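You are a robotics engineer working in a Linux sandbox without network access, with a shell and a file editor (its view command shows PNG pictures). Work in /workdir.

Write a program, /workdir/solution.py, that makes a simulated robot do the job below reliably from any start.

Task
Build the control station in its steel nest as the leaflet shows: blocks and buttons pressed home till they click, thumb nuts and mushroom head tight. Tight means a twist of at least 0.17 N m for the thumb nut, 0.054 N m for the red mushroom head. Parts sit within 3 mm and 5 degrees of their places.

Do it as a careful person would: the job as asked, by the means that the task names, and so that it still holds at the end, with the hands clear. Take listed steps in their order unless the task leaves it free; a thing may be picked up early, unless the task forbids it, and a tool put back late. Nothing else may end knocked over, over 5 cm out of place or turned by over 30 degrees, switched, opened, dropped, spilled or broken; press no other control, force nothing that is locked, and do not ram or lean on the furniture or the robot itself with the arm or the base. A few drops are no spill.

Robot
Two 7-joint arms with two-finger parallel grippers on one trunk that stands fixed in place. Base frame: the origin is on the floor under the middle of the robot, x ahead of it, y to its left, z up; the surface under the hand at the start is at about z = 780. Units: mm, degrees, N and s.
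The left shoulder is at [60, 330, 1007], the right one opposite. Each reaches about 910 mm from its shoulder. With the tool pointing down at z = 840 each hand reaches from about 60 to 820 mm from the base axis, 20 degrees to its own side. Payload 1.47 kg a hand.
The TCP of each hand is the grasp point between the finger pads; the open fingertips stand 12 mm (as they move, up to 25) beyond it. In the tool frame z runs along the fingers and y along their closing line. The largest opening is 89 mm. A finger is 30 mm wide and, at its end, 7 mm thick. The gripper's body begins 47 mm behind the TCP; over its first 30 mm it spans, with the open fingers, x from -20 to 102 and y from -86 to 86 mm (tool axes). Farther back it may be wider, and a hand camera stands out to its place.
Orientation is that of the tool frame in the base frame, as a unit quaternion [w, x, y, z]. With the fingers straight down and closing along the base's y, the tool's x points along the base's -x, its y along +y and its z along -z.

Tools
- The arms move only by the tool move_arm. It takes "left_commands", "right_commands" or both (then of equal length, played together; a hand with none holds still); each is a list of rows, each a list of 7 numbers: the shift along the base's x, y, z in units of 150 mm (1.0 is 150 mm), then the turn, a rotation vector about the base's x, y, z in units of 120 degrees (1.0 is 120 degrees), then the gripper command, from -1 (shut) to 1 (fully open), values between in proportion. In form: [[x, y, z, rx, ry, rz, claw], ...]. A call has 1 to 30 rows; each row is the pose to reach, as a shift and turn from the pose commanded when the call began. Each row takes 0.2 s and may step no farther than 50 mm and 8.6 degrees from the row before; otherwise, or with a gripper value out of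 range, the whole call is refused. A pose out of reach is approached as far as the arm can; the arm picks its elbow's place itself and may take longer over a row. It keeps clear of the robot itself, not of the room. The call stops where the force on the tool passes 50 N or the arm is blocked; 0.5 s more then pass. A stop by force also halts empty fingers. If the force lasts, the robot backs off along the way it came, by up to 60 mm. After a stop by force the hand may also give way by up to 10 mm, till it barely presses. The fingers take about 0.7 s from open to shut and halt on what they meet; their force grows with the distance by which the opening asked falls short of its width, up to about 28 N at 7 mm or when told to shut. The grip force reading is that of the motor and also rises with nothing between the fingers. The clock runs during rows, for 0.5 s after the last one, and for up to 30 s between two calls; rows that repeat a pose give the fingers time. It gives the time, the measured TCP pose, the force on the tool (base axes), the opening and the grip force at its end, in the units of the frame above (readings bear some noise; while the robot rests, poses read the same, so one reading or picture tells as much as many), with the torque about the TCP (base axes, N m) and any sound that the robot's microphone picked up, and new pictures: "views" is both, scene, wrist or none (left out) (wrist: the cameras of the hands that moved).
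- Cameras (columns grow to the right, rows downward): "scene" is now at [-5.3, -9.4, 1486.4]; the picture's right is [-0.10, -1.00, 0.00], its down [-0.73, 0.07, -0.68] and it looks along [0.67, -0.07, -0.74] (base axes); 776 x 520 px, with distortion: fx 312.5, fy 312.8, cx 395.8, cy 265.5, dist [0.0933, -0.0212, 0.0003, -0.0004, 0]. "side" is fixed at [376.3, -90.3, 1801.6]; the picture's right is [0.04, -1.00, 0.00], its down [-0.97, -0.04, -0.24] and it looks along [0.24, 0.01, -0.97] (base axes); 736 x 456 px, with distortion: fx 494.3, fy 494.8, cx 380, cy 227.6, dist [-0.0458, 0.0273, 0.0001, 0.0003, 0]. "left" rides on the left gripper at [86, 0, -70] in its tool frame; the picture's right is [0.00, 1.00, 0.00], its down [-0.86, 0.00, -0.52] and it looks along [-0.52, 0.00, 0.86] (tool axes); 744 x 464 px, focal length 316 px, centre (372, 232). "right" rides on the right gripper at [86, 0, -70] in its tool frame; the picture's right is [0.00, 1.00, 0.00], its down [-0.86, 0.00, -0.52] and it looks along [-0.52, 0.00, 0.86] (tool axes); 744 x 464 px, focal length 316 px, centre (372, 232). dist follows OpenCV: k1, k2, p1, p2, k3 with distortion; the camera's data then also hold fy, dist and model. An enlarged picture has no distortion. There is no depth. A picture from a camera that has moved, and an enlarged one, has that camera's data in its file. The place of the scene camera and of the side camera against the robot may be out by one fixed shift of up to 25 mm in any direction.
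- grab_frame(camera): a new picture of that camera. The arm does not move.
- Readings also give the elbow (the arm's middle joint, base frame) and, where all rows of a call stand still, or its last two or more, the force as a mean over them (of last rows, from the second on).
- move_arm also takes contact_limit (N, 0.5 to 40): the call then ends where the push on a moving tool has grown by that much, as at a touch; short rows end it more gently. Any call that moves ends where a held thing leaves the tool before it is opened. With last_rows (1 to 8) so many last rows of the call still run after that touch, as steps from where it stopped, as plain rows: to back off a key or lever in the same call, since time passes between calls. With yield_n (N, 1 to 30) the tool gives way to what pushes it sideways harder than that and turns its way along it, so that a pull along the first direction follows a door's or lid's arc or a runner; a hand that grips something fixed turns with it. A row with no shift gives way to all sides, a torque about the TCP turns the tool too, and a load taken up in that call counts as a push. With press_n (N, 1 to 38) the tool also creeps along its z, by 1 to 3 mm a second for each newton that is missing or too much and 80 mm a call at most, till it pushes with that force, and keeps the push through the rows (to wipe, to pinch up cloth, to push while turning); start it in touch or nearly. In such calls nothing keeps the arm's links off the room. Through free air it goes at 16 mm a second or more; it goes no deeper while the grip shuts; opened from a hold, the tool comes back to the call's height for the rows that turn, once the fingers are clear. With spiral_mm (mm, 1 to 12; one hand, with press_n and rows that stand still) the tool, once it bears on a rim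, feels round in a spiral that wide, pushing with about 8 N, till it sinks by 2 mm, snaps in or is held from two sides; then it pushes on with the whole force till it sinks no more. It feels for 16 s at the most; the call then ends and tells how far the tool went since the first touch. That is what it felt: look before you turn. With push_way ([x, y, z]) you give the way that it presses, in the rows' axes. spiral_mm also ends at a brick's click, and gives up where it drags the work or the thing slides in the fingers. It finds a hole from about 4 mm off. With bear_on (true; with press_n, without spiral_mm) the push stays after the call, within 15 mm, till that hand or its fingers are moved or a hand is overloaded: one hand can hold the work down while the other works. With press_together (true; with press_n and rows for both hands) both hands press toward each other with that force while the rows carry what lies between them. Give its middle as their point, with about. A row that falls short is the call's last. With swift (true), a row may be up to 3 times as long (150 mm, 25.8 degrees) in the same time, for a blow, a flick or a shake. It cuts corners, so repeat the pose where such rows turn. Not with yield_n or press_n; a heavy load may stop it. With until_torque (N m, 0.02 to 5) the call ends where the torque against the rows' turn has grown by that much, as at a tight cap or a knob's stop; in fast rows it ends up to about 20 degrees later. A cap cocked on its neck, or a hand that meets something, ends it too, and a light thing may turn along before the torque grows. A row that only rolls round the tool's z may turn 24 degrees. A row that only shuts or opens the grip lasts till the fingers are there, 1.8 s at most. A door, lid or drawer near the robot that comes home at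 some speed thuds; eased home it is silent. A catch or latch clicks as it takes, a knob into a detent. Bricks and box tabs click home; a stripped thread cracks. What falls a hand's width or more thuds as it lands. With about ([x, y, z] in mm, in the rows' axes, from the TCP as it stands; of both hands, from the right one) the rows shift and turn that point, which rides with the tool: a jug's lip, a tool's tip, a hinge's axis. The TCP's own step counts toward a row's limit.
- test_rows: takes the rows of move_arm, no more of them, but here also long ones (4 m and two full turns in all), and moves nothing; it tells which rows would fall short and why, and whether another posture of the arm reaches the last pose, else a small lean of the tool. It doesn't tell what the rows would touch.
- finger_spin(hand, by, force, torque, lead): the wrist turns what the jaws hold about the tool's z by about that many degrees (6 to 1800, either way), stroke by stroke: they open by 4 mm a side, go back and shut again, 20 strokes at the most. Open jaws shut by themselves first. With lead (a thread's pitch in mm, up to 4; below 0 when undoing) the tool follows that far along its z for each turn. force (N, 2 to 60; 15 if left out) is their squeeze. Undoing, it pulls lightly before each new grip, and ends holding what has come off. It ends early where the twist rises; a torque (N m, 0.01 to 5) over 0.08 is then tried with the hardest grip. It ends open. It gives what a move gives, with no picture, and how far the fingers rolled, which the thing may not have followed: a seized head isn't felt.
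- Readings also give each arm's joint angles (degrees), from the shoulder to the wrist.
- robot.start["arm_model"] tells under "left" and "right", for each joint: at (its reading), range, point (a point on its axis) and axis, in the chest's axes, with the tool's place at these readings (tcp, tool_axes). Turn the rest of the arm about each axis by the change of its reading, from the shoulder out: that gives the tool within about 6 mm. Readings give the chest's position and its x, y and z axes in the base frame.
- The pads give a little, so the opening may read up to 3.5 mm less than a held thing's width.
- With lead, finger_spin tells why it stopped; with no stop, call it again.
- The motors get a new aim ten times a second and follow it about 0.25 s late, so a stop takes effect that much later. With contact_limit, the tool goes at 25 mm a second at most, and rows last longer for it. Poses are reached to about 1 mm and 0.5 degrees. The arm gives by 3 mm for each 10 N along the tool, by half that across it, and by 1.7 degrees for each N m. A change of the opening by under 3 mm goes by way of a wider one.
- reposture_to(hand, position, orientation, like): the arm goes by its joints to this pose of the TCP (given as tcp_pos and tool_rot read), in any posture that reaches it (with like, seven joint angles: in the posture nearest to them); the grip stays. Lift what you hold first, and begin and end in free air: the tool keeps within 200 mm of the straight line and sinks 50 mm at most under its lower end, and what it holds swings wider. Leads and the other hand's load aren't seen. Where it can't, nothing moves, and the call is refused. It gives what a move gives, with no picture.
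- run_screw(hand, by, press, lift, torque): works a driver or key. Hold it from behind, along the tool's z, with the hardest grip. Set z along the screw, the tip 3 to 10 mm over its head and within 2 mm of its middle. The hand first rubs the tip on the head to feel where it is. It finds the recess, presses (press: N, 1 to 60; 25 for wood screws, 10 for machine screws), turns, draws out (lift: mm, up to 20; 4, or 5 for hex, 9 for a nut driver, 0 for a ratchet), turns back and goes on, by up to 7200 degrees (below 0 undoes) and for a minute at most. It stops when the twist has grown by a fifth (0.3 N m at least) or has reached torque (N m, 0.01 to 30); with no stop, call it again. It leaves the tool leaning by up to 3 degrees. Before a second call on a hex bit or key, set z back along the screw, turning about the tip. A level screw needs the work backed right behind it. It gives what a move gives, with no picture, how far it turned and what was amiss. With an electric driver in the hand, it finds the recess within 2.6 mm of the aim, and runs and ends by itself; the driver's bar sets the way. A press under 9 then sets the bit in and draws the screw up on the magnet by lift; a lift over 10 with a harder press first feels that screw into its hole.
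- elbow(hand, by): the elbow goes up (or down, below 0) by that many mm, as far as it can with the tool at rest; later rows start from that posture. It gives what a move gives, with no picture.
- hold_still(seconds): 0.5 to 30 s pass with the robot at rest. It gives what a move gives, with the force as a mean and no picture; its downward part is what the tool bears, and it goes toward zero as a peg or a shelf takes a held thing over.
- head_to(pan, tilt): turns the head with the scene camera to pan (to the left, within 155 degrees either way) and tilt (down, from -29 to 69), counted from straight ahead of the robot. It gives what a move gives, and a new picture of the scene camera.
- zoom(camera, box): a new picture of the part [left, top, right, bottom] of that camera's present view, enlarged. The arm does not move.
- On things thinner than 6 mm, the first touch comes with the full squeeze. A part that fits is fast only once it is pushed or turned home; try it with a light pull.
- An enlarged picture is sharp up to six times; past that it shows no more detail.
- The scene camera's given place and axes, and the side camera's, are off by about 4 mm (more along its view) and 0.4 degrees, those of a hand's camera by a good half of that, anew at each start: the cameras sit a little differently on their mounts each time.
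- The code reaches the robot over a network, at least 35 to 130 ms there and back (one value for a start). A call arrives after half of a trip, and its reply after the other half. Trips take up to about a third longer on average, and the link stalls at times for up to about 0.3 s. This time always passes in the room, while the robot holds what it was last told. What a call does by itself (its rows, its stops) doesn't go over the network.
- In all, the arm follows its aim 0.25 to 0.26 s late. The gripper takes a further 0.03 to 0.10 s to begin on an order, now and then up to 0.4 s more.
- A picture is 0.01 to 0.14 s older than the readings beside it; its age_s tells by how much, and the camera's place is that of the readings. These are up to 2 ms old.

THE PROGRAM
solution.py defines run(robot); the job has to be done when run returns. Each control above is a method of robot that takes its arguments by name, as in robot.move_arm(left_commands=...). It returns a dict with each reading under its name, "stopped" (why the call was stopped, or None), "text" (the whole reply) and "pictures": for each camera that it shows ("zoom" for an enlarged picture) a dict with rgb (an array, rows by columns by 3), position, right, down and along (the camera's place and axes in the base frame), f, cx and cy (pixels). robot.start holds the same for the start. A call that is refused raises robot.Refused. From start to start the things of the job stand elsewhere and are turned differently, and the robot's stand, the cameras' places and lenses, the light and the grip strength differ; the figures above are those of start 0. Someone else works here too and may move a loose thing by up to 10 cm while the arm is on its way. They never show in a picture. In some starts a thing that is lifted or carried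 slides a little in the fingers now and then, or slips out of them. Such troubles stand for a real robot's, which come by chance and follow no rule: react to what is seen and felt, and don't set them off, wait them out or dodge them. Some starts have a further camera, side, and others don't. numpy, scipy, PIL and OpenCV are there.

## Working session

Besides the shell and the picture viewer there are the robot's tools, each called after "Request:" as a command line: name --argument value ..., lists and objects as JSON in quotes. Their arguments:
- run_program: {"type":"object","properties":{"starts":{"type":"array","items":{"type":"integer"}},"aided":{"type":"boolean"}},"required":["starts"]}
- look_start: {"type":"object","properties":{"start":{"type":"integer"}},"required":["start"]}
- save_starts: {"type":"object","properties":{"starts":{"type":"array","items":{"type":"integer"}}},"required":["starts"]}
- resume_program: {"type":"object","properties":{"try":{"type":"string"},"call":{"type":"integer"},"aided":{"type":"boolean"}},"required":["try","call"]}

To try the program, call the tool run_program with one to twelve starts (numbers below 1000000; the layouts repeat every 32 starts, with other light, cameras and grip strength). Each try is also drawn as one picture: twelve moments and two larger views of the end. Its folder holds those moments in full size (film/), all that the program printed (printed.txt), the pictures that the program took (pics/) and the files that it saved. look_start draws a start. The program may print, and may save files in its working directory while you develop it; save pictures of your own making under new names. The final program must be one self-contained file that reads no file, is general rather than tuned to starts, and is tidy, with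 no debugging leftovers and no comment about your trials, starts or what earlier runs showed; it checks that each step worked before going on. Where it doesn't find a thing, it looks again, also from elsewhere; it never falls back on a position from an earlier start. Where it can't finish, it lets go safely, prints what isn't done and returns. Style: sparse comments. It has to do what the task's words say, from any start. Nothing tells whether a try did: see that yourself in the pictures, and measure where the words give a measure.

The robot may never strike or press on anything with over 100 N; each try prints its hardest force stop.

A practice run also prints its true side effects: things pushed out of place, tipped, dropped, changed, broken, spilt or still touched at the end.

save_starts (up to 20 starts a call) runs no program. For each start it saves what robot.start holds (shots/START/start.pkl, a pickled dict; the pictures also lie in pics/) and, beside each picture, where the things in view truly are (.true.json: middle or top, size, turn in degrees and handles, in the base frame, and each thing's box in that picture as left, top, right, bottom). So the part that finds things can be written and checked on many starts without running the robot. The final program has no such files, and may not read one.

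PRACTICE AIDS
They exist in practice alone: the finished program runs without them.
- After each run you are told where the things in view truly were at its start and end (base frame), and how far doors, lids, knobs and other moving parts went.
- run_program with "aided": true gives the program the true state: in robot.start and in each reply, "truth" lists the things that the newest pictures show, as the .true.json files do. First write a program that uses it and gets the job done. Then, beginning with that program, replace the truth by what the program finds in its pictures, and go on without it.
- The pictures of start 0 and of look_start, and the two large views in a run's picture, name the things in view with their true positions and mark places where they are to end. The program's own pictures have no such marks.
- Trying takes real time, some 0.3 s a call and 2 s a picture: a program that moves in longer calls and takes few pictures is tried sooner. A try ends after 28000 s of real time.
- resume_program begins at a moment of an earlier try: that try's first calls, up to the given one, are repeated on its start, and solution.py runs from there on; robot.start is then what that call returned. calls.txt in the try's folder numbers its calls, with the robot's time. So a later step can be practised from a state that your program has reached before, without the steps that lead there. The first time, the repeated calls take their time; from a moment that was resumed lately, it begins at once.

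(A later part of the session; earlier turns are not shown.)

```bash
cd /workdir; ls; ls dev runs; wc -l dev/*.py; cat dev/a_base.py
```

```text
dev
pics
runs
shots
solution.py
start0
dev:
a_base.py
b_shapes.py
c_vision.py
dims.py
dims2.py
e1.py
e2.py
e3.py
e4.py
e5.py
e6.py
e7.py
e8.py
geo0.py
lib.py
mont.py
mounts.pkl
old_arm.py
tri.py
v1.py
x0.py

runs:
002_start0
003_start0
004_start15
005_start15
006_start15
007_start15
008_start15
009_start15
010_start3
011_start0
011_start1
011_start11
011_start14
011_start5
011_start8
012_start11
012_start14
  101 dev/a_base.py
  270 dev/b_shapes.py
  334 dev/c_vision.py
  103 dev/dims.py
    9 dev/dims2.py
   19 dev/e1.py
   19 dev/e2.py
   16 dev/e3.py
   24 dev/e4.py
   24 dev/e5.py
   13 dev/e6.py
   31 dev/e7.py
   45 dev/e8.py
   66 dev/geo0.py
   21 dev/lib.py
   11 dev/mont.py
  129 dev/old_arm.py
   32 dev/tri.py
    7 dev/v1.py
   73 dev/x0.py
 1347 total
"""Builds the control station in its nest, guided by the two hand cameras."""
from functools import lru_cache
from itertools import product

import cv2
import numpy as np
from scipy import ndimage
from scipy.spatial.transform import Rotation

UP = np.array([0.0, 0.0, 1.0])
TOOL_DOWN = np.diag([-1.0, 1.0, -1.0])


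def vec(*values):
    return np.array(values, float)


def unit(v):
    return v / np.maximum(np.linalg.norm(v, axis=-1, keepdims=True), 1e-9)


def rot(rotvec):
    return Rotation.from_rotvec(rotvec, degrees=True).as_matrix()


def rotvec_of(R):
    return Rotation.from_matrix(R).as_rotvec(degrees=True)


def about_z(angle):
    return rot([0, 0, angle])


def wrap(angle, period=360):
    return (angle + period / 2) % period - period / 2


def bearing(v):
    return np.degrees(np.arctan2(v[1], v[0]))


def angle_between(a, b):
    return np.degrees(np.arccos(np.clip(a @ b, -1, 1)))


class Pose:
    def __init__(self, p=(0, 0, 0), R=np.eye(3)):
        self.p, self.R = np.array(p, float), R

    def __matmul__(self, other):
        return Pose(self(other.p), self.R @ other.R)

    def __call__(self, points):
        return np.asarray(points, float) @ self.R.T + self.p

    def inverse(self):
        return Pose(-self.R.T @ self.p, self.R.T)

    def shifted(self, by):
        return Pose(self.p + by, self.R)

    def raised(self, by):
        return self.shifted(by * UP)

    def at_height(self, z):
        return self.raised(z - self.p[2])

    @property
    def yaw(self):
        return bearing(self.R[:, 0])

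    @property
    def tilt(self):
        return angle_between(self.R[:, 2], UP)


def upright(p, yaw=0):
    return Pose(p, about_z(yaw))


def tool_pose(p, yaw, lean=0):
    """Fingers down; the hand camera looks toward yaw, and lean swings the fingers its way."""
    return Pose(p, about_z(yaw) @ TOOL_DOWN @ rot([0, lean, 0]))


def tool_yaw(pose):
    return bearing(pose.R[:, 1]) - 90


class Trouble(Exception):
    pass


FULL_OPENING = 89.0
WRIST_REACH, WRIST_BEHIND, WRIST_ASIDE = 638, 247, 76
CAMERA = Pose([85.7, 0, -70], np.array([[0, -0.8562, -0.5167], [1, 0, 0], [0, -0.5167, 0.8562]]))
FOCAL, PICTURE = 316.2, vec(744, 464)


def tip_reach(opening):
    return np.interp(opening, [0, 20, 29, 40, 56, 72, 89], [25, 25.4, 25.1, 24.3, 22, 18.3, 12.2])
```

```bash
cd /workdir; cat dev/b_shapes.py
```

```text
# ---------------------------------------------------------------- shapes

RED, GREEN, BLUE, YELLOW, BLACK, STEEL, PALE, SLATE, PLAIN = range(9)
LYING = np.array([[0.0, 0, 1], [1, 0, 0], [0, 1, 0]])


def spaced(low, high, step):
    count = max(1, int(round((high - low) / step)))
    return low + (np.arange(count) + 0.5) * (high - low) / count


def rim(radius, step):
    a = spaced(0, 2 * np.pi, min(step / max(radius, 1), 0.5))
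    return np.c_[np.cos(a), np.sin(a), 0 * a]


class Shape:
    """A union of convex solids, with sample points along its edges and on its coloured faces."""

    def __init__(self, name, step=2.0, symmetry=1):
        self.name, self.step, self.symmetry = name, step, symmetry
        self.solids, self.cones = [], []
        self.edges, self.skin = np.zeros((0, 6)), np.zeros((0, 7))

    def add_edges(self, points, tangents):
        self.edges = np.r_[self.edges, np.c_[points, np.broadcast_to(tangents, points.shape)]]

    def add_skin(self, points, normals, colour):
        rows = np.c_[points, np.broadcast_to(normals, points.shape), np.full(len(points), colour)]
        self.skin = np.r_[self.skin, rows]

    def line(self, a, b):
        a, b = vec(*a), vec(*b)
        length = np.linalg.norm(b - a)
        if length > 3:
            self.add_edges(a + np.outer(spaced(1, length - 1, self.step), unit(b - a)), unit(b - a))

    def rectangle(self, xs, ys, z):
        for i in (0, 1):
            self.line((xs[0], ys[i], z), (xs[1], ys[i], z))
            self.line((xs[i], ys[0], z), (xs[i], ys[1], z))

    def circle(self, x, y, z, radius, axes=np.eye(3)):
        out = rim(radius, min(self.step, 3))
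        self.add_edges((out * radius + (x, y, z)) @ axes.T, np.cross(UP, out) @ axes.T)

    def slab(self, xs, ys, zs, colour, bevel=0.25, outline=True):
        low, high = np.sort([xs, ys, zs]).T.astype(float)
        self.solids.append(np.c_[np.r_[np.eye(3), -np.eye(3)], np.r_[high, -low]])
        for axis, (side, level) in product(range(3), ((-1, low), (1, high))):
            ticks = [[level[k]] if k == axis else spaced(low[k], high[k], self.step) for k in range(3)]
            self.add_skin(vec(*product(*ticks)), side * np.eye(3)[axis], colour)
        if outline:
            xs, ys, zs = zip(low + bevel, high - bevel)
            for z in zs:
                self.rectangle(xs, ys, z)
            for x, y in product(xs, ys):
                self.line((x, y, zs[0]), (x, y, zs[1]))

    def cone(self, zs, radii, colour, at=(0, 0), rings=(0, 1), axes=np.eye(3)):
        slope, foot = (radii[0] - radii[-1]) / (zs[1] - zs[0]), vec(*at, zs[0])
        sides = unit(rim(1, np.pi / 12) + slope * UP)
        offsets = sides @ foot + 0.99 * radii[0] / np.hypot(1, slope)
        self.solids.append(np.c_[np.r_[sides, [UP, -UP]] @ axes.T, np.r_[offsets, zs[1], -zs[0]]])
        self.cones.append((foot, zs[1] - zs[0], radii[0], slope, axes))
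        for z in spaced(*zs, self.step):
            radius = np.interp(z, zs, (radii[0], radii[-1]))
            out = rim(radius, self.step)
            self.add_skin((out * radius + (*at, z)) @ axes.T, unit(out + slope * UP) @ axes.T, colour)
        for end, radius in ((0, radii[0]), (1, radii[-1])):
            for r in spaced(0, radius, self.step):
                self.add_skin((rim(r, self.step) * r + (*at, zs[end])) @ axes.T, (2 * end - 1) * axes[:, 2], colour)
            if end in rings:
                self.circle(*at, zs[end], radius, axes)

    def paint(self, z, inside, colour):
        x, y, height = self.skin[:, :3].T
        self.skin[(abs(height - z) < 0.3) & inside(x, y), 6] = colour

    def spot(self, x0, y0, z, radius, colour=PLAIN):
        self.paint(z, lambda x, y: np.hypot(x - x0, y - y0) < radius, colour)
        self.circle(x0, y0, z, radius)

    def label(self, xs, ys, z, colour):
        self.paint(z, lambda x, y: (xs[0] < x) & (x < xs[1]) & (ys[0] < y) & (y < ys[1]), colour)
        self.rectangle(xs, ys, z)

    def finish(self, key, sides=()):
        """Key is the colour that sets it off; sides are the other ways it can come to rest."""
        self.key = key
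        self.skin = self.skin[~self.hides(self.skin[:, :3] + 0.6 * self.skin[:, 3:6], None)]
        self.cloud = np.r_[self.skin[:, :3], self.edges[:, :3]]
        self.low, self.high = self.cloud.min(0), self.cloud.max(0)
        self.middle, self.radius = (self.low + self.high) / 2, np.linalg.norm(self.high - self.low) / 2
        self.corners = vec(*product(*zip(self.low, self.high)))
        self.rests = [np.eye(3)] + [rot(side) for side in sides]
        return self

    def hides(self, points, eye):
        """Which points are hidden from the eye by the solids, or with no eye, lie inside them."""
        hidden = np.zeros(len(points), bool)
        rays = None if eye is None else unit(eye - points)
        for planes in self.solids:
            room = planes[:, 3] - 0.45 - points @ planes[:, :3].T
            if eye is None:
                hidden |= (room > 0).all(1)
                continue
            rate = rays @ planes[:, :3].T + 1e-9
            leave = np.where(rate > 0, room / rate, 1e9).min(1)
            hidden |= leave > np.where(rate < 0, room / rate, 0).max(1).clip(0)
        return hidden

    def outline(self, eye):
        """The edge samples together with the contours of the cones as seen from the eye."""
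        found = [self.edges]
        for foot, height, radius, slope, axes in self.cones:
            e = eye @ axes - foot
            cosine = (radius - slope * e[2]) / max(np.hypot(e[0], e[1]), 1e-6)
            for side in (-1, 1) if abs(cosine) < 1 else ():
                out = about_z(bearing(e) + side * np.degrees(np.arccos(cosine)))[:, 0]
                along = UP - slope * out
                points = foot + radius * out + np.outer(spaced(0, height, self.step), along)
                found.append(np.c_[points @ axes.T, np.tile(axes @ unit(along), (len(points), 1))])
        return np.hsplit(np.vstack(found), 2)


PLACES = {GREEN: -42, BLUE: 0, RED: 42}
BLOCK_LENGTHS = {GREEN: 27, BLUE: 22, RED: 32}
STUDS = (-80, 80)
ON_SIDE, OTHER_SIDE, ON_END, OTHER_END, ON_HEAD = (90, 0, 0), (-90, 0, 0), (0, 90, 0), (0, -90, 0), (180, 0, 0)


def nest_shape():
    s = Shape("nest", 4)
    s.slab((-115, 115), (-50, 50), (0, 10), STEEL, outline=False)
    for side in (-1, 1):
        s.slab((-115, 115), (31 * side, 50 * side), (10, 18), STEEL, outline=False)
        s.slab((98 * side, 115 * side), (-31, 31), (10, 18), STEEL, outline=False)
    s.rectangle((-114.8, 114.8), (-49.8, 49.8), 17.8)
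    s.rectangle((-115, 115), (-50, 50), 0.3)
    s.paint(18, lambda x, y: (abs(x) < 50) & (y < -33), PLAIN)
    s.label((55, 105), (-46, -34), 18, RED)
    s.label((-105, -55), (-46, -34), 18, GREEN)
    return s.finish(STEEL)


def tray_shape(name, colour, holders=()):
    s = Shape(name, 5, symmetry=1 if holders else 2)
    s.slab((-137, 137), (-114, 114), (0, 4), colour, outline=False)
    for side in (-1, 1):
        s.slab((-140, 140), (114 * side, 117.5 * side), (0, 14), colour, outline=False)
        s.slab((136.5 * side, 140 * side), (-114, 114), (0, 14), colour, outline=False)
        s.line((-125, 117.2 * side, 13.7), (125, 117.2 * side, 13.7))
        s.line((139.7 * side, -102, 13.7), (139.7 * side, 102, 13.7))
    for at in holders:
        for radius in (11.5, 15):
            s.circle(*at, 10, radius)
    return s.finish(colour)


def box_shape():
    s = Shape("box", 3)
    s.slab((-95, 95), (-28, 28), (0, 4), PALE, outline=False)
    for side in (-1, 1):
        s.slab((-95, 95), (25 * side, 28 * side), (4, 30), PALE, outline=False)
        s.slab((92 * side, 95 * side), (-7.5, 7.5), (4, 13), PALE, outline=False)
        for y, z in ((27.8, 29.8), (25.1, 29.9), (27.8, 0.3)):
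            s.line((-92, y * side, z), (92, y * side, z))
        for half in (-1, 1):
            s.slab((92 * side, 95 * side), (7.5 * half, 25 * half), (4, 30), PALE, outline=False)
            for x, z in ((94.8, 29.8), (92.1, 29.9), (94.8, 0.3)):
                s.line((x * side, 10 * half, z), (x * side, 25 * half, z))
        s.cone((4, 29.5), (5.4,), PALE, at=(80 * side, 0), rings=(1,))
        s.cone((29.5, 64), (3,), PLAIN, at=(80 * side, 0), rings=())
        s.cone((64, 66), (3, 2), PLAIN, at=(80 * side, 0), rings=(1,))
    for colour, x in PLACES.items():
        half = BLOCK_LENGTHS[colour] / 2
        for side in (-1, 1):
            s.slab((x + 10.5 * side, x + 13.4 * side), (-half - 3.4, half + 3.4), (4, 11), colour, outline=False)
            s.slab((x - 10.5, x + 10.5), ((half + 0.5) * side, (half + 3.4) * side), (4, 11), colour, outline=False)
        s.rectangle((x - 13.4, x + 13.4), (-half - 3.4, half + 3.4), 11)
    return s.finish(PALE, (ON_SIDE, OTHER_SIDE))


def cover_shape():
    s = Shape("cover", 3)
    s.slab((-95, 95), (-28, 28), (0, 22), YELLOW, bevel=0.4)
    s.skin[s.skin[:, 1] < -27.9, 6] = PLAIN
    for colour, x in PLACES.items():
        s.spot(x, 0, 22, 18.3, colour)
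        s.spot(x, 0, 22, 12)
    for x in STUDS:
        s.spot(x, 0, 22, 3.25)
    return s.finish(YELLOW, (ON_SIDE, OTHER_SIDE))


def block_shape(name, colour):
    s, half = Shape(name, symmetry=2), BLOCK_LENGTHS[colour] / 2
    s.slab((-10, 10), (-half, half), (0, 23.5), BLACK)
    s.slab((-10, 10), (-half, half), (23.5, 32), colour)
    s.slab((-3.4, 3.4), (-3.4, 3.4), (32, 35), BLACK)
    for side in (-1, 1):
        s.cone((32, 33), (2.2,), PLAIN, at=(0, side * (half - 4.3)), rings=(1,))
    return s.finish(colour, (ON_SIDE, ON_END, ON_HEAD))


def gland_shape():
    s = Shape("gland")
    s.slab((-16, -13.2), (-10, 10), (0, 20), BLACK)
    s.slab((-13.2, -9.15), (-7, 7), (3, 17), BLACK)
    s.slab((-9.15, 6.3), (-10, 10), (0, 20), BLACK)
    s.cone((6.3, 11.8), (8.5,), STEEL, at=(0, 10), rings=(), axes=LYING)
    s.cone((11.8, 16), (8.5, 6.1), STEEL, at=(0, 10), rings=(1,), axes=LYING)
    return s.finish(BLACK, (ON_END, OTHER_END))


def nut_shape():
    s = Shape("thumb nut", symmetry=0)
    s.cone((0, 4), (7,), YELLOW, rings=(0,))
    s.cone((4, 16), (12.2,), YELLOW)
    s.spot(0, 0, 16, 3.3)
    return s.finish(YELLOW, (ON_SIDE, ON_HEAD))


def button_shape(name, key, *tiers):
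    s = Shape(name, symmetry=0)
    s.cone((0, 10), (11,), BLACK, rings=(0,))
    for zs, radii, colour, rings in tiers:
        s.cone(zs, radii, colour, rings=rings)
    return s.finish(key, (ON_SIDE, ON_HEAD))


def mushroom_shape():
    s = Shape("mushroom head", symmetry=0)
    s.cone((0, 6), (9,), RED, rings=(0,))
    s.cone((6, 18), (20,), RED)
    s.cone((18, 22), (19, 6), RED, rings=())
    return s.finish(RED, (ON_SIDE, ON_HEAD))


@lru_cache(None)
def finger_shape(opening):
    s, half, tip = Shape("fingers"), opening / 2, tip_reach(opening)
    for side in (-1, 1):
        s.slab((-14.5, 15), (half * side, (half + 7) * side), (tip - 38, tip - 1.5), BLACK, outline=False)
        s.slab((-8, 8), ((half + 7) * side, (half + 13) * side), (tip - 45, tip - 11), BLACK, outline=False)
        s.slab((-14, 14), (half * side, (half + 20) * side), (tip - 70, tip - 38), BLACK, outline=False)
        s.line((15, (half + 7.95) * side, tip - 35), (15, (half + 7.95) * side, tip - 3))
        s.line((15, (half + 2) * side, tip - 1.57), (15, (half + 8) * side, tip - 1.57))
        s.line((-12, half * side, tip - 1.56), (12, half * side, tip - 1.56))
        s.line((-14.43, half * side, tip - 34), (-14.43, half * side, tip - 3))
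        s.line((8, (half + 13.75) * side, tip - 37), (8, (half + 13.75) * side, tip - 13))
    return s.finish(BLACK)


NEST, BOX, COVER = nest_shape(), box_shape(), cover_shape()
GLAND, NUT, MUSHROOM = gland_shape(), nut_shape(), mushroom_shape()
TRAYS = [tray_shape("housing tray", SLATE), tray_shape("button tray", PALE, ((0, 0), (0, 60), (80, 0)))]
BLOCKS = {GREEN: block_shape("green contact block", GREEN),
          BLUE: block_shape("blue lamp block", BLUE),
          RED: block_shape("red contact block", RED)}
BUTTONS = {GREEN: button_shape("run button", GREEN, ((10, 21), (14.5,), PALE, (0, 1)),
                               ((21, 25.7), (11.7,), GREEN, (0, 1))),
           BLUE: button_shape("pilot lens", BLUE, ((10, 19.5), (14.5,), BLACK, (0,)),
                              ((19.5, 23.7), (13.4,), BLUE, (0,)), ((23.7, 28.5), (13.4, 9), BLUE, (0,))),
           RED: button_shape("stop actuator", BLACK, ((10, 22), (14.5,), BLACK, (0, 1)),
                             ((22, 26), (9,), RED, (0, 1)), ((26, 37), (4,), PLAIN, (0,)),
                             ((37, 38), (4, 3), PLAIN, (1,)))}
```

```bash
cd /workdir; cat dev/c_vision.py
```

```text
# ---------------------------------------------------------------- vision

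BENCH_COLOUR = vec(0.62, 0.53, 0.43)


def ramp(value, low, high):
    return np.clip((value - low) / (high - low), 0, 1)


def likeness(rgb, colour):
    """How well white-balanced pixels suit a colour, from 0 to 1."""
    r, g, b = np.moveaxis(rgb, -1, 0)
    top = rgb.max(-1)
    scale = top + 0.04
    if colour == RED:
        return ramp((r - np.maximum(g, b)) / scale, 0.24, 0.38)
    if colour == GREEN:
        return ramp((g - np.maximum(r, b)) / scale, 0.07, 0.18)
    if colour == BLUE:
        return ramp((b - np.maximum(r, g)) / scale, 0.2, 0.32)
    if colour == YELLOW:
        return ramp((np.minimum(r, g) - b) / scale + 0.2 * ramp(top, 0.75, 1), 0.22, 0.34)
    if colour == SLATE:
        return ramp((b - r) / scale, 0.15, 0.28)
    grey = ramp((top - rgb.min(-1)) / (top + 0.15), 0.24, 0.14)
    if colour == BLACK:
        return grey * ramp(top, 0.55, 0.36)
    if colour == STEEL:
        return grey * ramp(top, 0.72, 0.55)
    return grey * ramp(top, 0.2, 0.4)


class Thing:
    def __init__(self, shape, pose, score=0.0):
        self.shape, self.pose, self.score = shape, pose, score

    @property
    def middle(self):
        return self.pose(self.shape.middle)

    @property
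    def cloud(self):
        return self.pose(self.shape.cloud)

    def hides(self, points, eye):
        hidden = np.linalg.norm(np.cross(unit(points - eye), self.middle - eye), axis=1) < self.shape.radius
        if hidden.any():
            inverse = self.pose.inverse()
            hidden[hidden] = self.shape.hides(inverse(points[hidden]), inverse(eye))
        return hidden

    def covers(self, points, margin=0):
        """Which points lie over or under it."""
        hull = cv2.convexHull(self.cloud[:, :2].astype(np.float32), clockwise=False)[:, 0]
        side = unit(np.roll(hull, -1, axis=0) - hull)
        inward = np.c_[-side[:, 1], side[:, 0]]
        return (np.asarray(points)[..., :2] @ inward.T - (hull * inward).sum(1)).min(-1) > -margin


class Lens:
    """What has been learnt of a hand camera: its error on the mount and its colour balance."""

    def __init__(self):
        self.mount, self.gain = Pose(), np.ones(3)


class View:
    def __init__(self, picture, lens, opening):
        axes = Rotation.from_matrix(np.c_[picture["right"], picture["down"], picture["along"]])
        self.given = Pose(picture["position"], axes.as_matrix())
        self.tool = self.given @ CAMERA.inverse()
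        self.lens, self.fingers = lens, Thing(finger_shape(round(opening)), self.tool)
        self.rgb, self.focal = picture["rgb"], picture["f"]
        self.centre = vec(picture["cx"], picture["cy"]) - 0.5
        self.size = vec(*self.rgb.shape[1::-1])
        self.smooth = cv2.GaussianBlur(np.sqrt(self.rgb.astype(np.float32) / 255), (0, 0), 1)

    @property
    def camera(self):
        return self.given @ self.lens.mount

    @property
    def matrix(self):
        return np.array([[self.focal, 0, self.centre[0]], [0, self.focal, self.centre[1]], [0, 0, 1]])

    def project(self, points):
        local = self.camera.inverse()(points)
        return self.centre + self.focal * local[..., :2] / np.maximum(local[..., 2:], 1)

    def rays(self, pixels):
        return np.c_[(pixels - self.centre) / self.focal, np.ones(len(pixels))] @ self.camera.R.T

    def frames(self, points):
        pixels = self.project(points)
        return ((pixels > 2) & (pixels < self.size - 3)).all(-1)

    def sample(self, pixels):
        pixels = pixels.astype(np.float32)
        return cv2.remap(self.smooth, pixels[..., 0], pixels[..., 1], cv2.INTER_LINEAR,
                         borderMode=cv2.BORDER_REPLICATE)

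    def colours(self, points):
        return self.sample(self.project(points)) ** 2 * self.lens.gain.astype(np.float32)

    def sees(self, points, others):
        seen, eye = self.frames(points), self.camera.p
        for other in (self.fingers, *others):
            seen[seen] = ~other.hides(points[seen], eye)
        return seen

    def outline(self, thing, others):
        """The thing's visible edge samples, and the share that they are of those facing the camera."""
        eye = thing.pose.inverse()(self.camera.p)
        points, tangents = thing.shape.outline(eye)
        facing = ~thing.shape.hides(points, eye)
        seen = self.sees(thing.pose(points[facing]), others)
        return points[facing][seen], tangents[facing][seen], seen.mean() if len(seen) else 0

    def match(self, points, tangents, reach):
        """For each edge sample the nearest strong edge: its plane through the camera, and its strength."""
        pixels = self.project(points)
        along = unit(self.project(points + 0.5 * tangents) - pixels)
        across = np.c_[-along[:, 1], along[:, 0]]
        scale = np.maximum(reach * self.focal / np.linalg.norm(points - self.camera.p, axis=1), 1.5)[:, None]
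        span = int(np.clip(scale.max(), 3, 40)) + 2
        steps = np.arange(-span, span + 1)
        line = pixels[:, None] + steps[:, None] * across[:, None]
        profile = sum(self.sample(line + shift * along[:, None]) for shift in (-2, 0, 2)) / 3
        slope = np.linalg.norm(profile[:, 2:] - profile[:, :-2], axis=2)
        before, here, after = slope[:, :-2], slope[:, 1:-1], slope[:, 2:]
        offset = steps[2:-2] + 0.5 * (before - after) / np.minimum(before - 2 * here + after, -1e-6)
        peak = (here >= after) & (here > before) & (abs(offset) < scale)
        merit = peak * np.minimum(here, 0.12) * np.exp(-2 * (steps[2:-2] / scale) ** 2)
        best = np.arange(len(points)), merit.argmax(1)
        found = pixels + (offset[best] * peak[best])[:, None] * across
        planes = unit(np.cross(self.rays(found), self.rays(found + along)))
        return planes, peak[best] * ramp(here[best], 0.012, 0.07)

    def noise(self, point):
        return np.hypot(0.2, 0.5 * np.linalg.norm(point - self.camera.p) / self.focal)

    def judge(self, thing, others):
        """How much of the thing is in view, and how well its edges and colours agree with the picture."""
        points, tangents, share = self.outline(thing, others)
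        skin = thing.shape.skin[thing.shape.skin[:, 6] != PLAIN]
        skin = skin[::1 + len(skin) // 1200]
        eye = thing.pose.inverse()(self.camera.p)
        skin = skin[(unit(eye - skin[:, :3]) * skin[:, 3:6]).sum(1) > 0.3]
        skin = skin[self.sees(thing.pose(skin[:, :3]), [thing, *others])]
        if len(points) < 10 or len(skin) < 10:
            return 0, 0
        points, tolerance = thing.pose(points), 2 * self.noise(thing.middle)
        planes, strength = self.match(points, tangents @ thing.pose.R.T, 2 * tolerance)
        miss = ((points - self.camera.p) * planes).sum(1)
        edges = np.mean(strength * np.exp(-0.5 * (miss / tolerance) ** 2))
        rgb = self.colours(thing.pose(skin[:, :3])[None])[0]
        colours, counts = np.unique(skin[:, 6], return_counts=True)
        suits = [likeness(rgb[skin[:, 6] == colour], colour).mean() + 0.02 for colour in colours]
        return share, edges * np.exp(np.average(np.log(suits), weights=np.sqrt(counts)))


def showing(thing, views, most):
    """The views that hold most of the thing, nearest first."""
    corners = thing.pose(thing.shape.corners)
    shares = [view.frames(corners).mean() for view in views]
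    ranks = [np.linalg.norm(view.camera.p - thing.middle) - 600 * share for view, share in zip(views, shares)]
    return [views[i] for i in np.argsort(ranks)[:most] if shares[i] > 0 or len(views) <= most]


def judge(thing, views, others=()):
    shares, scores = vec(*[view.judge(thing, others) for view in views], (0, 0)).T
    if shares.max() < 0.2:
        return 0.0
    weights = shares ** 2 * (scores + 0.1)
    return float(weights @ scores / weights.sum())


def nudged(pose, by, pivot):
    turn = rot(by[3:])
    return Pose(pivot + by[:3] + turn @ (pose.p - pivot), turn @ pose.R)


def edge_equations(view, pose, outline, reach, pivot):
    """Weighted linear equations for the shift and turn that bring the outline onto the picture's edges."""
    points = pose(outline[0])
    planes, strength = view.match(points, outline[1] @ pose.R.T, reach)
    slopes = np.c_[planes, np.radians(np.cross(points - pivot, planes))]
    return slopes, ((view.camera.p - points) * planes).sum(1), strength / (3 * view.noise(pivot)) ** 2


def solve(slopes, misses, weights, prior, drift, reach):
    step = np.zeros(len(prior))
    for width in (reach / 2, reach / 3, reach / 4):
        weighted = slopes.T * weights / (1 + ((misses - slopes @ step) / width) ** 2)
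        step = np.linalg.solve(weighted @ slopes + prior, weighted @ misses - prior @ drift)
    return step


def fit(thing, views, spread, others=(), reaches=(4, 2.5, 1.5, 1), axes=np.eye(3)):
    """Refines a pose on the edges; spread is how far it may be off, in mm and degrees, along the axes."""
    frame = np.kron(np.eye(2), axes)
    prior, drift = frame @ np.diag(vec(*spread) ** -2) @ frame.T, np.zeros(6)
    thing = Thing(thing.shape, thing.pose)
    for reach in reaches:
        outlines = [(view, view.outline(thing, others)) for view in views]
        rows = [edge_equations(view, thing.pose, outline, reach, thing.middle)
                for view, outline in outlines if len(outline[0]) > 5]
        if rows:
            step = solve(*map(np.concatenate, zip(*rows)), prior, drift, reach)
            thing.pose, drift = nudged(thing.pose, step, thing.middle), drift + step
    thing.score = judge(thing, views, others)
    return thing


class Overhead:
    """The pictures laid over each other on level planes, where shapes can be matched from above."""

    CELL = 2.0

    def __init__(self, views, low, high):
        self.views, self.low, self.cache, self.planes = views, vec(*low), {}, {}
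        self.grid = np.stack(np.meshgrid(*map(np.arange, low, high, [self.CELL] * 2), indexing="ij"), -1)

    def layer(self, colour, z):
        if z not in self.planes:
            points = np.dstack([self.grid, np.full(self.grid.shape[:2], z)])
            frames = [(view, view.frames(points)) for view in self.views]
            self.planes[z] = [(seen, view.colours(points)[seen].astype(np.float16)) for view, seen in frames]
        if (colour, z) not in self.cache:
            total, count = np.zeros((2, *self.grid.shape[:2]), np.float32)
            for seen, rgb in self.planes[z]:
                total[seen] += likeness(rgb.astype(np.float32), colour)
                count += seen
            self.cache[colour, z] = total / np.maximum(count, 1)
        return self.cache[colour, z]

    @staticmethod
    def stencil(shape, rest):
        """Weighted samples of the top faces, and of the surroundings that lack the key colour."""
        points, colours = rest(shape.skin[:, :3]), shape.skin[:, 6]
        top = (shape.skin[:, 3:6] @ rest.R[2] > 0.5) & (colours != PLAIN)
        top[top] = ~Thing(shape, rest).hides(points[top], 2000 * UP)
        rows, kinds = [], np.unique(colours[top])
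        for colour in kinds:
            own = points[top & (colours == colour)]
            own = own[np.random.default_rng(0).permutation(len(own))[:60 // len(kinds)]]
            rows += [(*point, colour, 1 / len(kinds) / len(own)) for point in own]
        for out in rim(1, 0.4):
            touch = points[np.argmax(points @ unit(out + 1e-3 * UP))]
            rows.append((*(touch + 5 * out), shape.key, -0.6 / 16))
        return vec(*rows)

    def proposals(self, shape, turned, floor, count, taken):
        rest = Pose((0, 0, 0), turned).shifted(-turned @ shape.middle)
        rest = rest.raised(floor - rest(shape.cloud)[:, 2].min())
        stencil, level = self.stencil(shape, rest), np.array_equal(turned, np.eye(3))
        period = 360 if not level else 360 / shape.symmetry if shape.symmetry else 1
        yaws = np.arange(0, period, np.clip(400 / shape.radius, 4, 15))
        pad, size = int(shape.radius / self.CELL) + 5, self.grid.shape[:2]
        keys = [(int(colour), 6 * round(z / 6)) for z, colour in stencil[:, 2:4]]
        layers = {key: np.pad(self.layer(*key), pad) for key in set(keys)}
        best, best_yaw = np.zeros((2, *size), np.float32)
        for yaw in yaws:
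            cells = np.round(stencil[:, :3] @ about_z(yaw).T / self.CELL).astype(int) + pad
            total = sum(np.float32(weight) * layers[key][i:i + size[0], j:j + size[1]]
                        for (i, j, _), key, weight in zip(cells, keys, stencil[:, 4]))
            best_yaw[total > best] = yaw
            best = np.maximum(best, total)
        peaks = np.argwhere((best == ndimage.maximum_filter(best, 9)) & (best > 0.15))
        peaks = peaks[np.argsort(-best[tuple(peaks.T)])]
        for other in taken:
            peaks = peaks[~other.covers(self.grid[tuple(peaks.T)])]
        return [(best[i, j], upright((*self.grid[i, j], 0), best_yaw[i, j]) @ rest) for i, j in peaks[:count]]


def calibrate(lens, views, things, spread, reaches, close_up=None):
    """Fits the camera's place on its mount together with the poses of things seen from many sides."""
    things = [Thing(thing.shape, thing.pose) for thing in things]
    prior = np.diag(np.r_[[3] * 3, [0.6] * 3, np.tile(spread, len(things))] ** -2.0)
    drift = np.r_[lens.mount.p, rotvec_of(lens.mount.R), np.zeros(6 * len(things))]
    sights = [(view, thing, 6 * i) for view in views for i, thing in enumerate(things, 1)
              if view.frames(thing.pose(thing.shape.corners)).any()]
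    sights += [(close_up, close_up.fingers, None)] if close_up else []
    for reach in reaches:
        rows = []
        for view, thing, column in sights:
            outline, camera = view.outline(thing, [other for other in things if other is not thing]), view.camera
            if len(outline[0]) > 5:
                slopes, misses, weights = edge_equations(view, thing.pose, outline, reach, thing.middle)
                turns = slopes[:, 3:] + np.radians(np.cross(thing.middle - camera.p, slopes[:, :3]))
                wide = np.zeros((len(slopes), len(prior)))
                wide[:, :6] = -np.c_[slopes[:, :3] @ camera.R, turns @ camera.R]
                if column:
                    wide[:, column:column + 6] = slopes
                rows.append((wide, misses, weights))
        step = solve(*map(np.concatenate, zip(*rows)), prior, drift, reach)
        lens.mount, drift = lens.mount @ Pose(step[:3], rot(step[3:6])), drift + step
        for thing, by in zip(things, step[6:].reshape(-1, 6)):
            thing.pose = nudged(thing.pose, by, thing.middle)
    return things


def balance(lens, views):
    """Takes the commonest colour in the pictures for the bench's."""
    rgb = np.vstack([view.smooth[::8, ::8].reshape(-1, 3) ** 2 for view in views]) + 0.01
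    ratios = np.log(rgb[:, [0, 2]] / rgb[:, [1]])
    wood = (ratios[:, 0] - ratios[:, 1] > 0.18) & (ratios[:, 0] - ratios[:, 1] < 0.7) & (rgb[:, 1] > 0.2)
    lens.gain = BENCH_COLOUR / np.median(rgb[wood if wood.mean() > 0.1 else slice(None)], axis=0)


def stereo_points(first, second):
    """Points of the scene from two views side by side."""
    base = second.camera.p - first.camera.p
    if base @ first.camera.R[:, 0] < 0:
        return stereo_points(second, first)
    across = unit(base)
    down = unit(np.cross(first.camera.R[:, 2], across))
    axes, focal, margin = np.c_[across, down, np.cross(across, down)], first.focal, 256
    matrix = first.matrix + [[0, 0, margin], [0, 0, 0], [0, 0, 0]]
    size = int(first.size[0]) + margin, int(first.size[1])
    left, right = [cv2.warpPerspective(view.rgb, matrix @ axes.T @ view.camera.R @ np.linalg.inv(view.matrix), size)
                   for view in (first, second)]
    matcher = cv2.StereoSGBM_create(32, margin - 32, 5, 600, 2400, 1, 31, 12, 150, 2)
    disparity = matcher.compute(left, right) / 16
    filled = [cv2.erode((image.max(2) > 0).astype(np.uint8), np.ones((9, 9))) for image in (left, right)]
    grey = cv2.GaussianBlur(left.astype(np.float32), (0, 0), 1)
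    textured = abs(cv2.Sobel(grey, cv2.CV_32F, 1, 0)).max(2) > 20
    v, u = np.nonzero(textured & (disparity > 32) & (filled[0] > 0))
    d = disparity[v, u]
    both = filled[1][v, (u - d).astype(int).clip(0)] > 0
    rays = np.c_[u, v, np.ones(len(u))] @ np.linalg.inv(matrix).T @ axes.T
    return (first.camera.p + rays * (focal * np.linalg.norm(base) / d)[:, None])[both]
```

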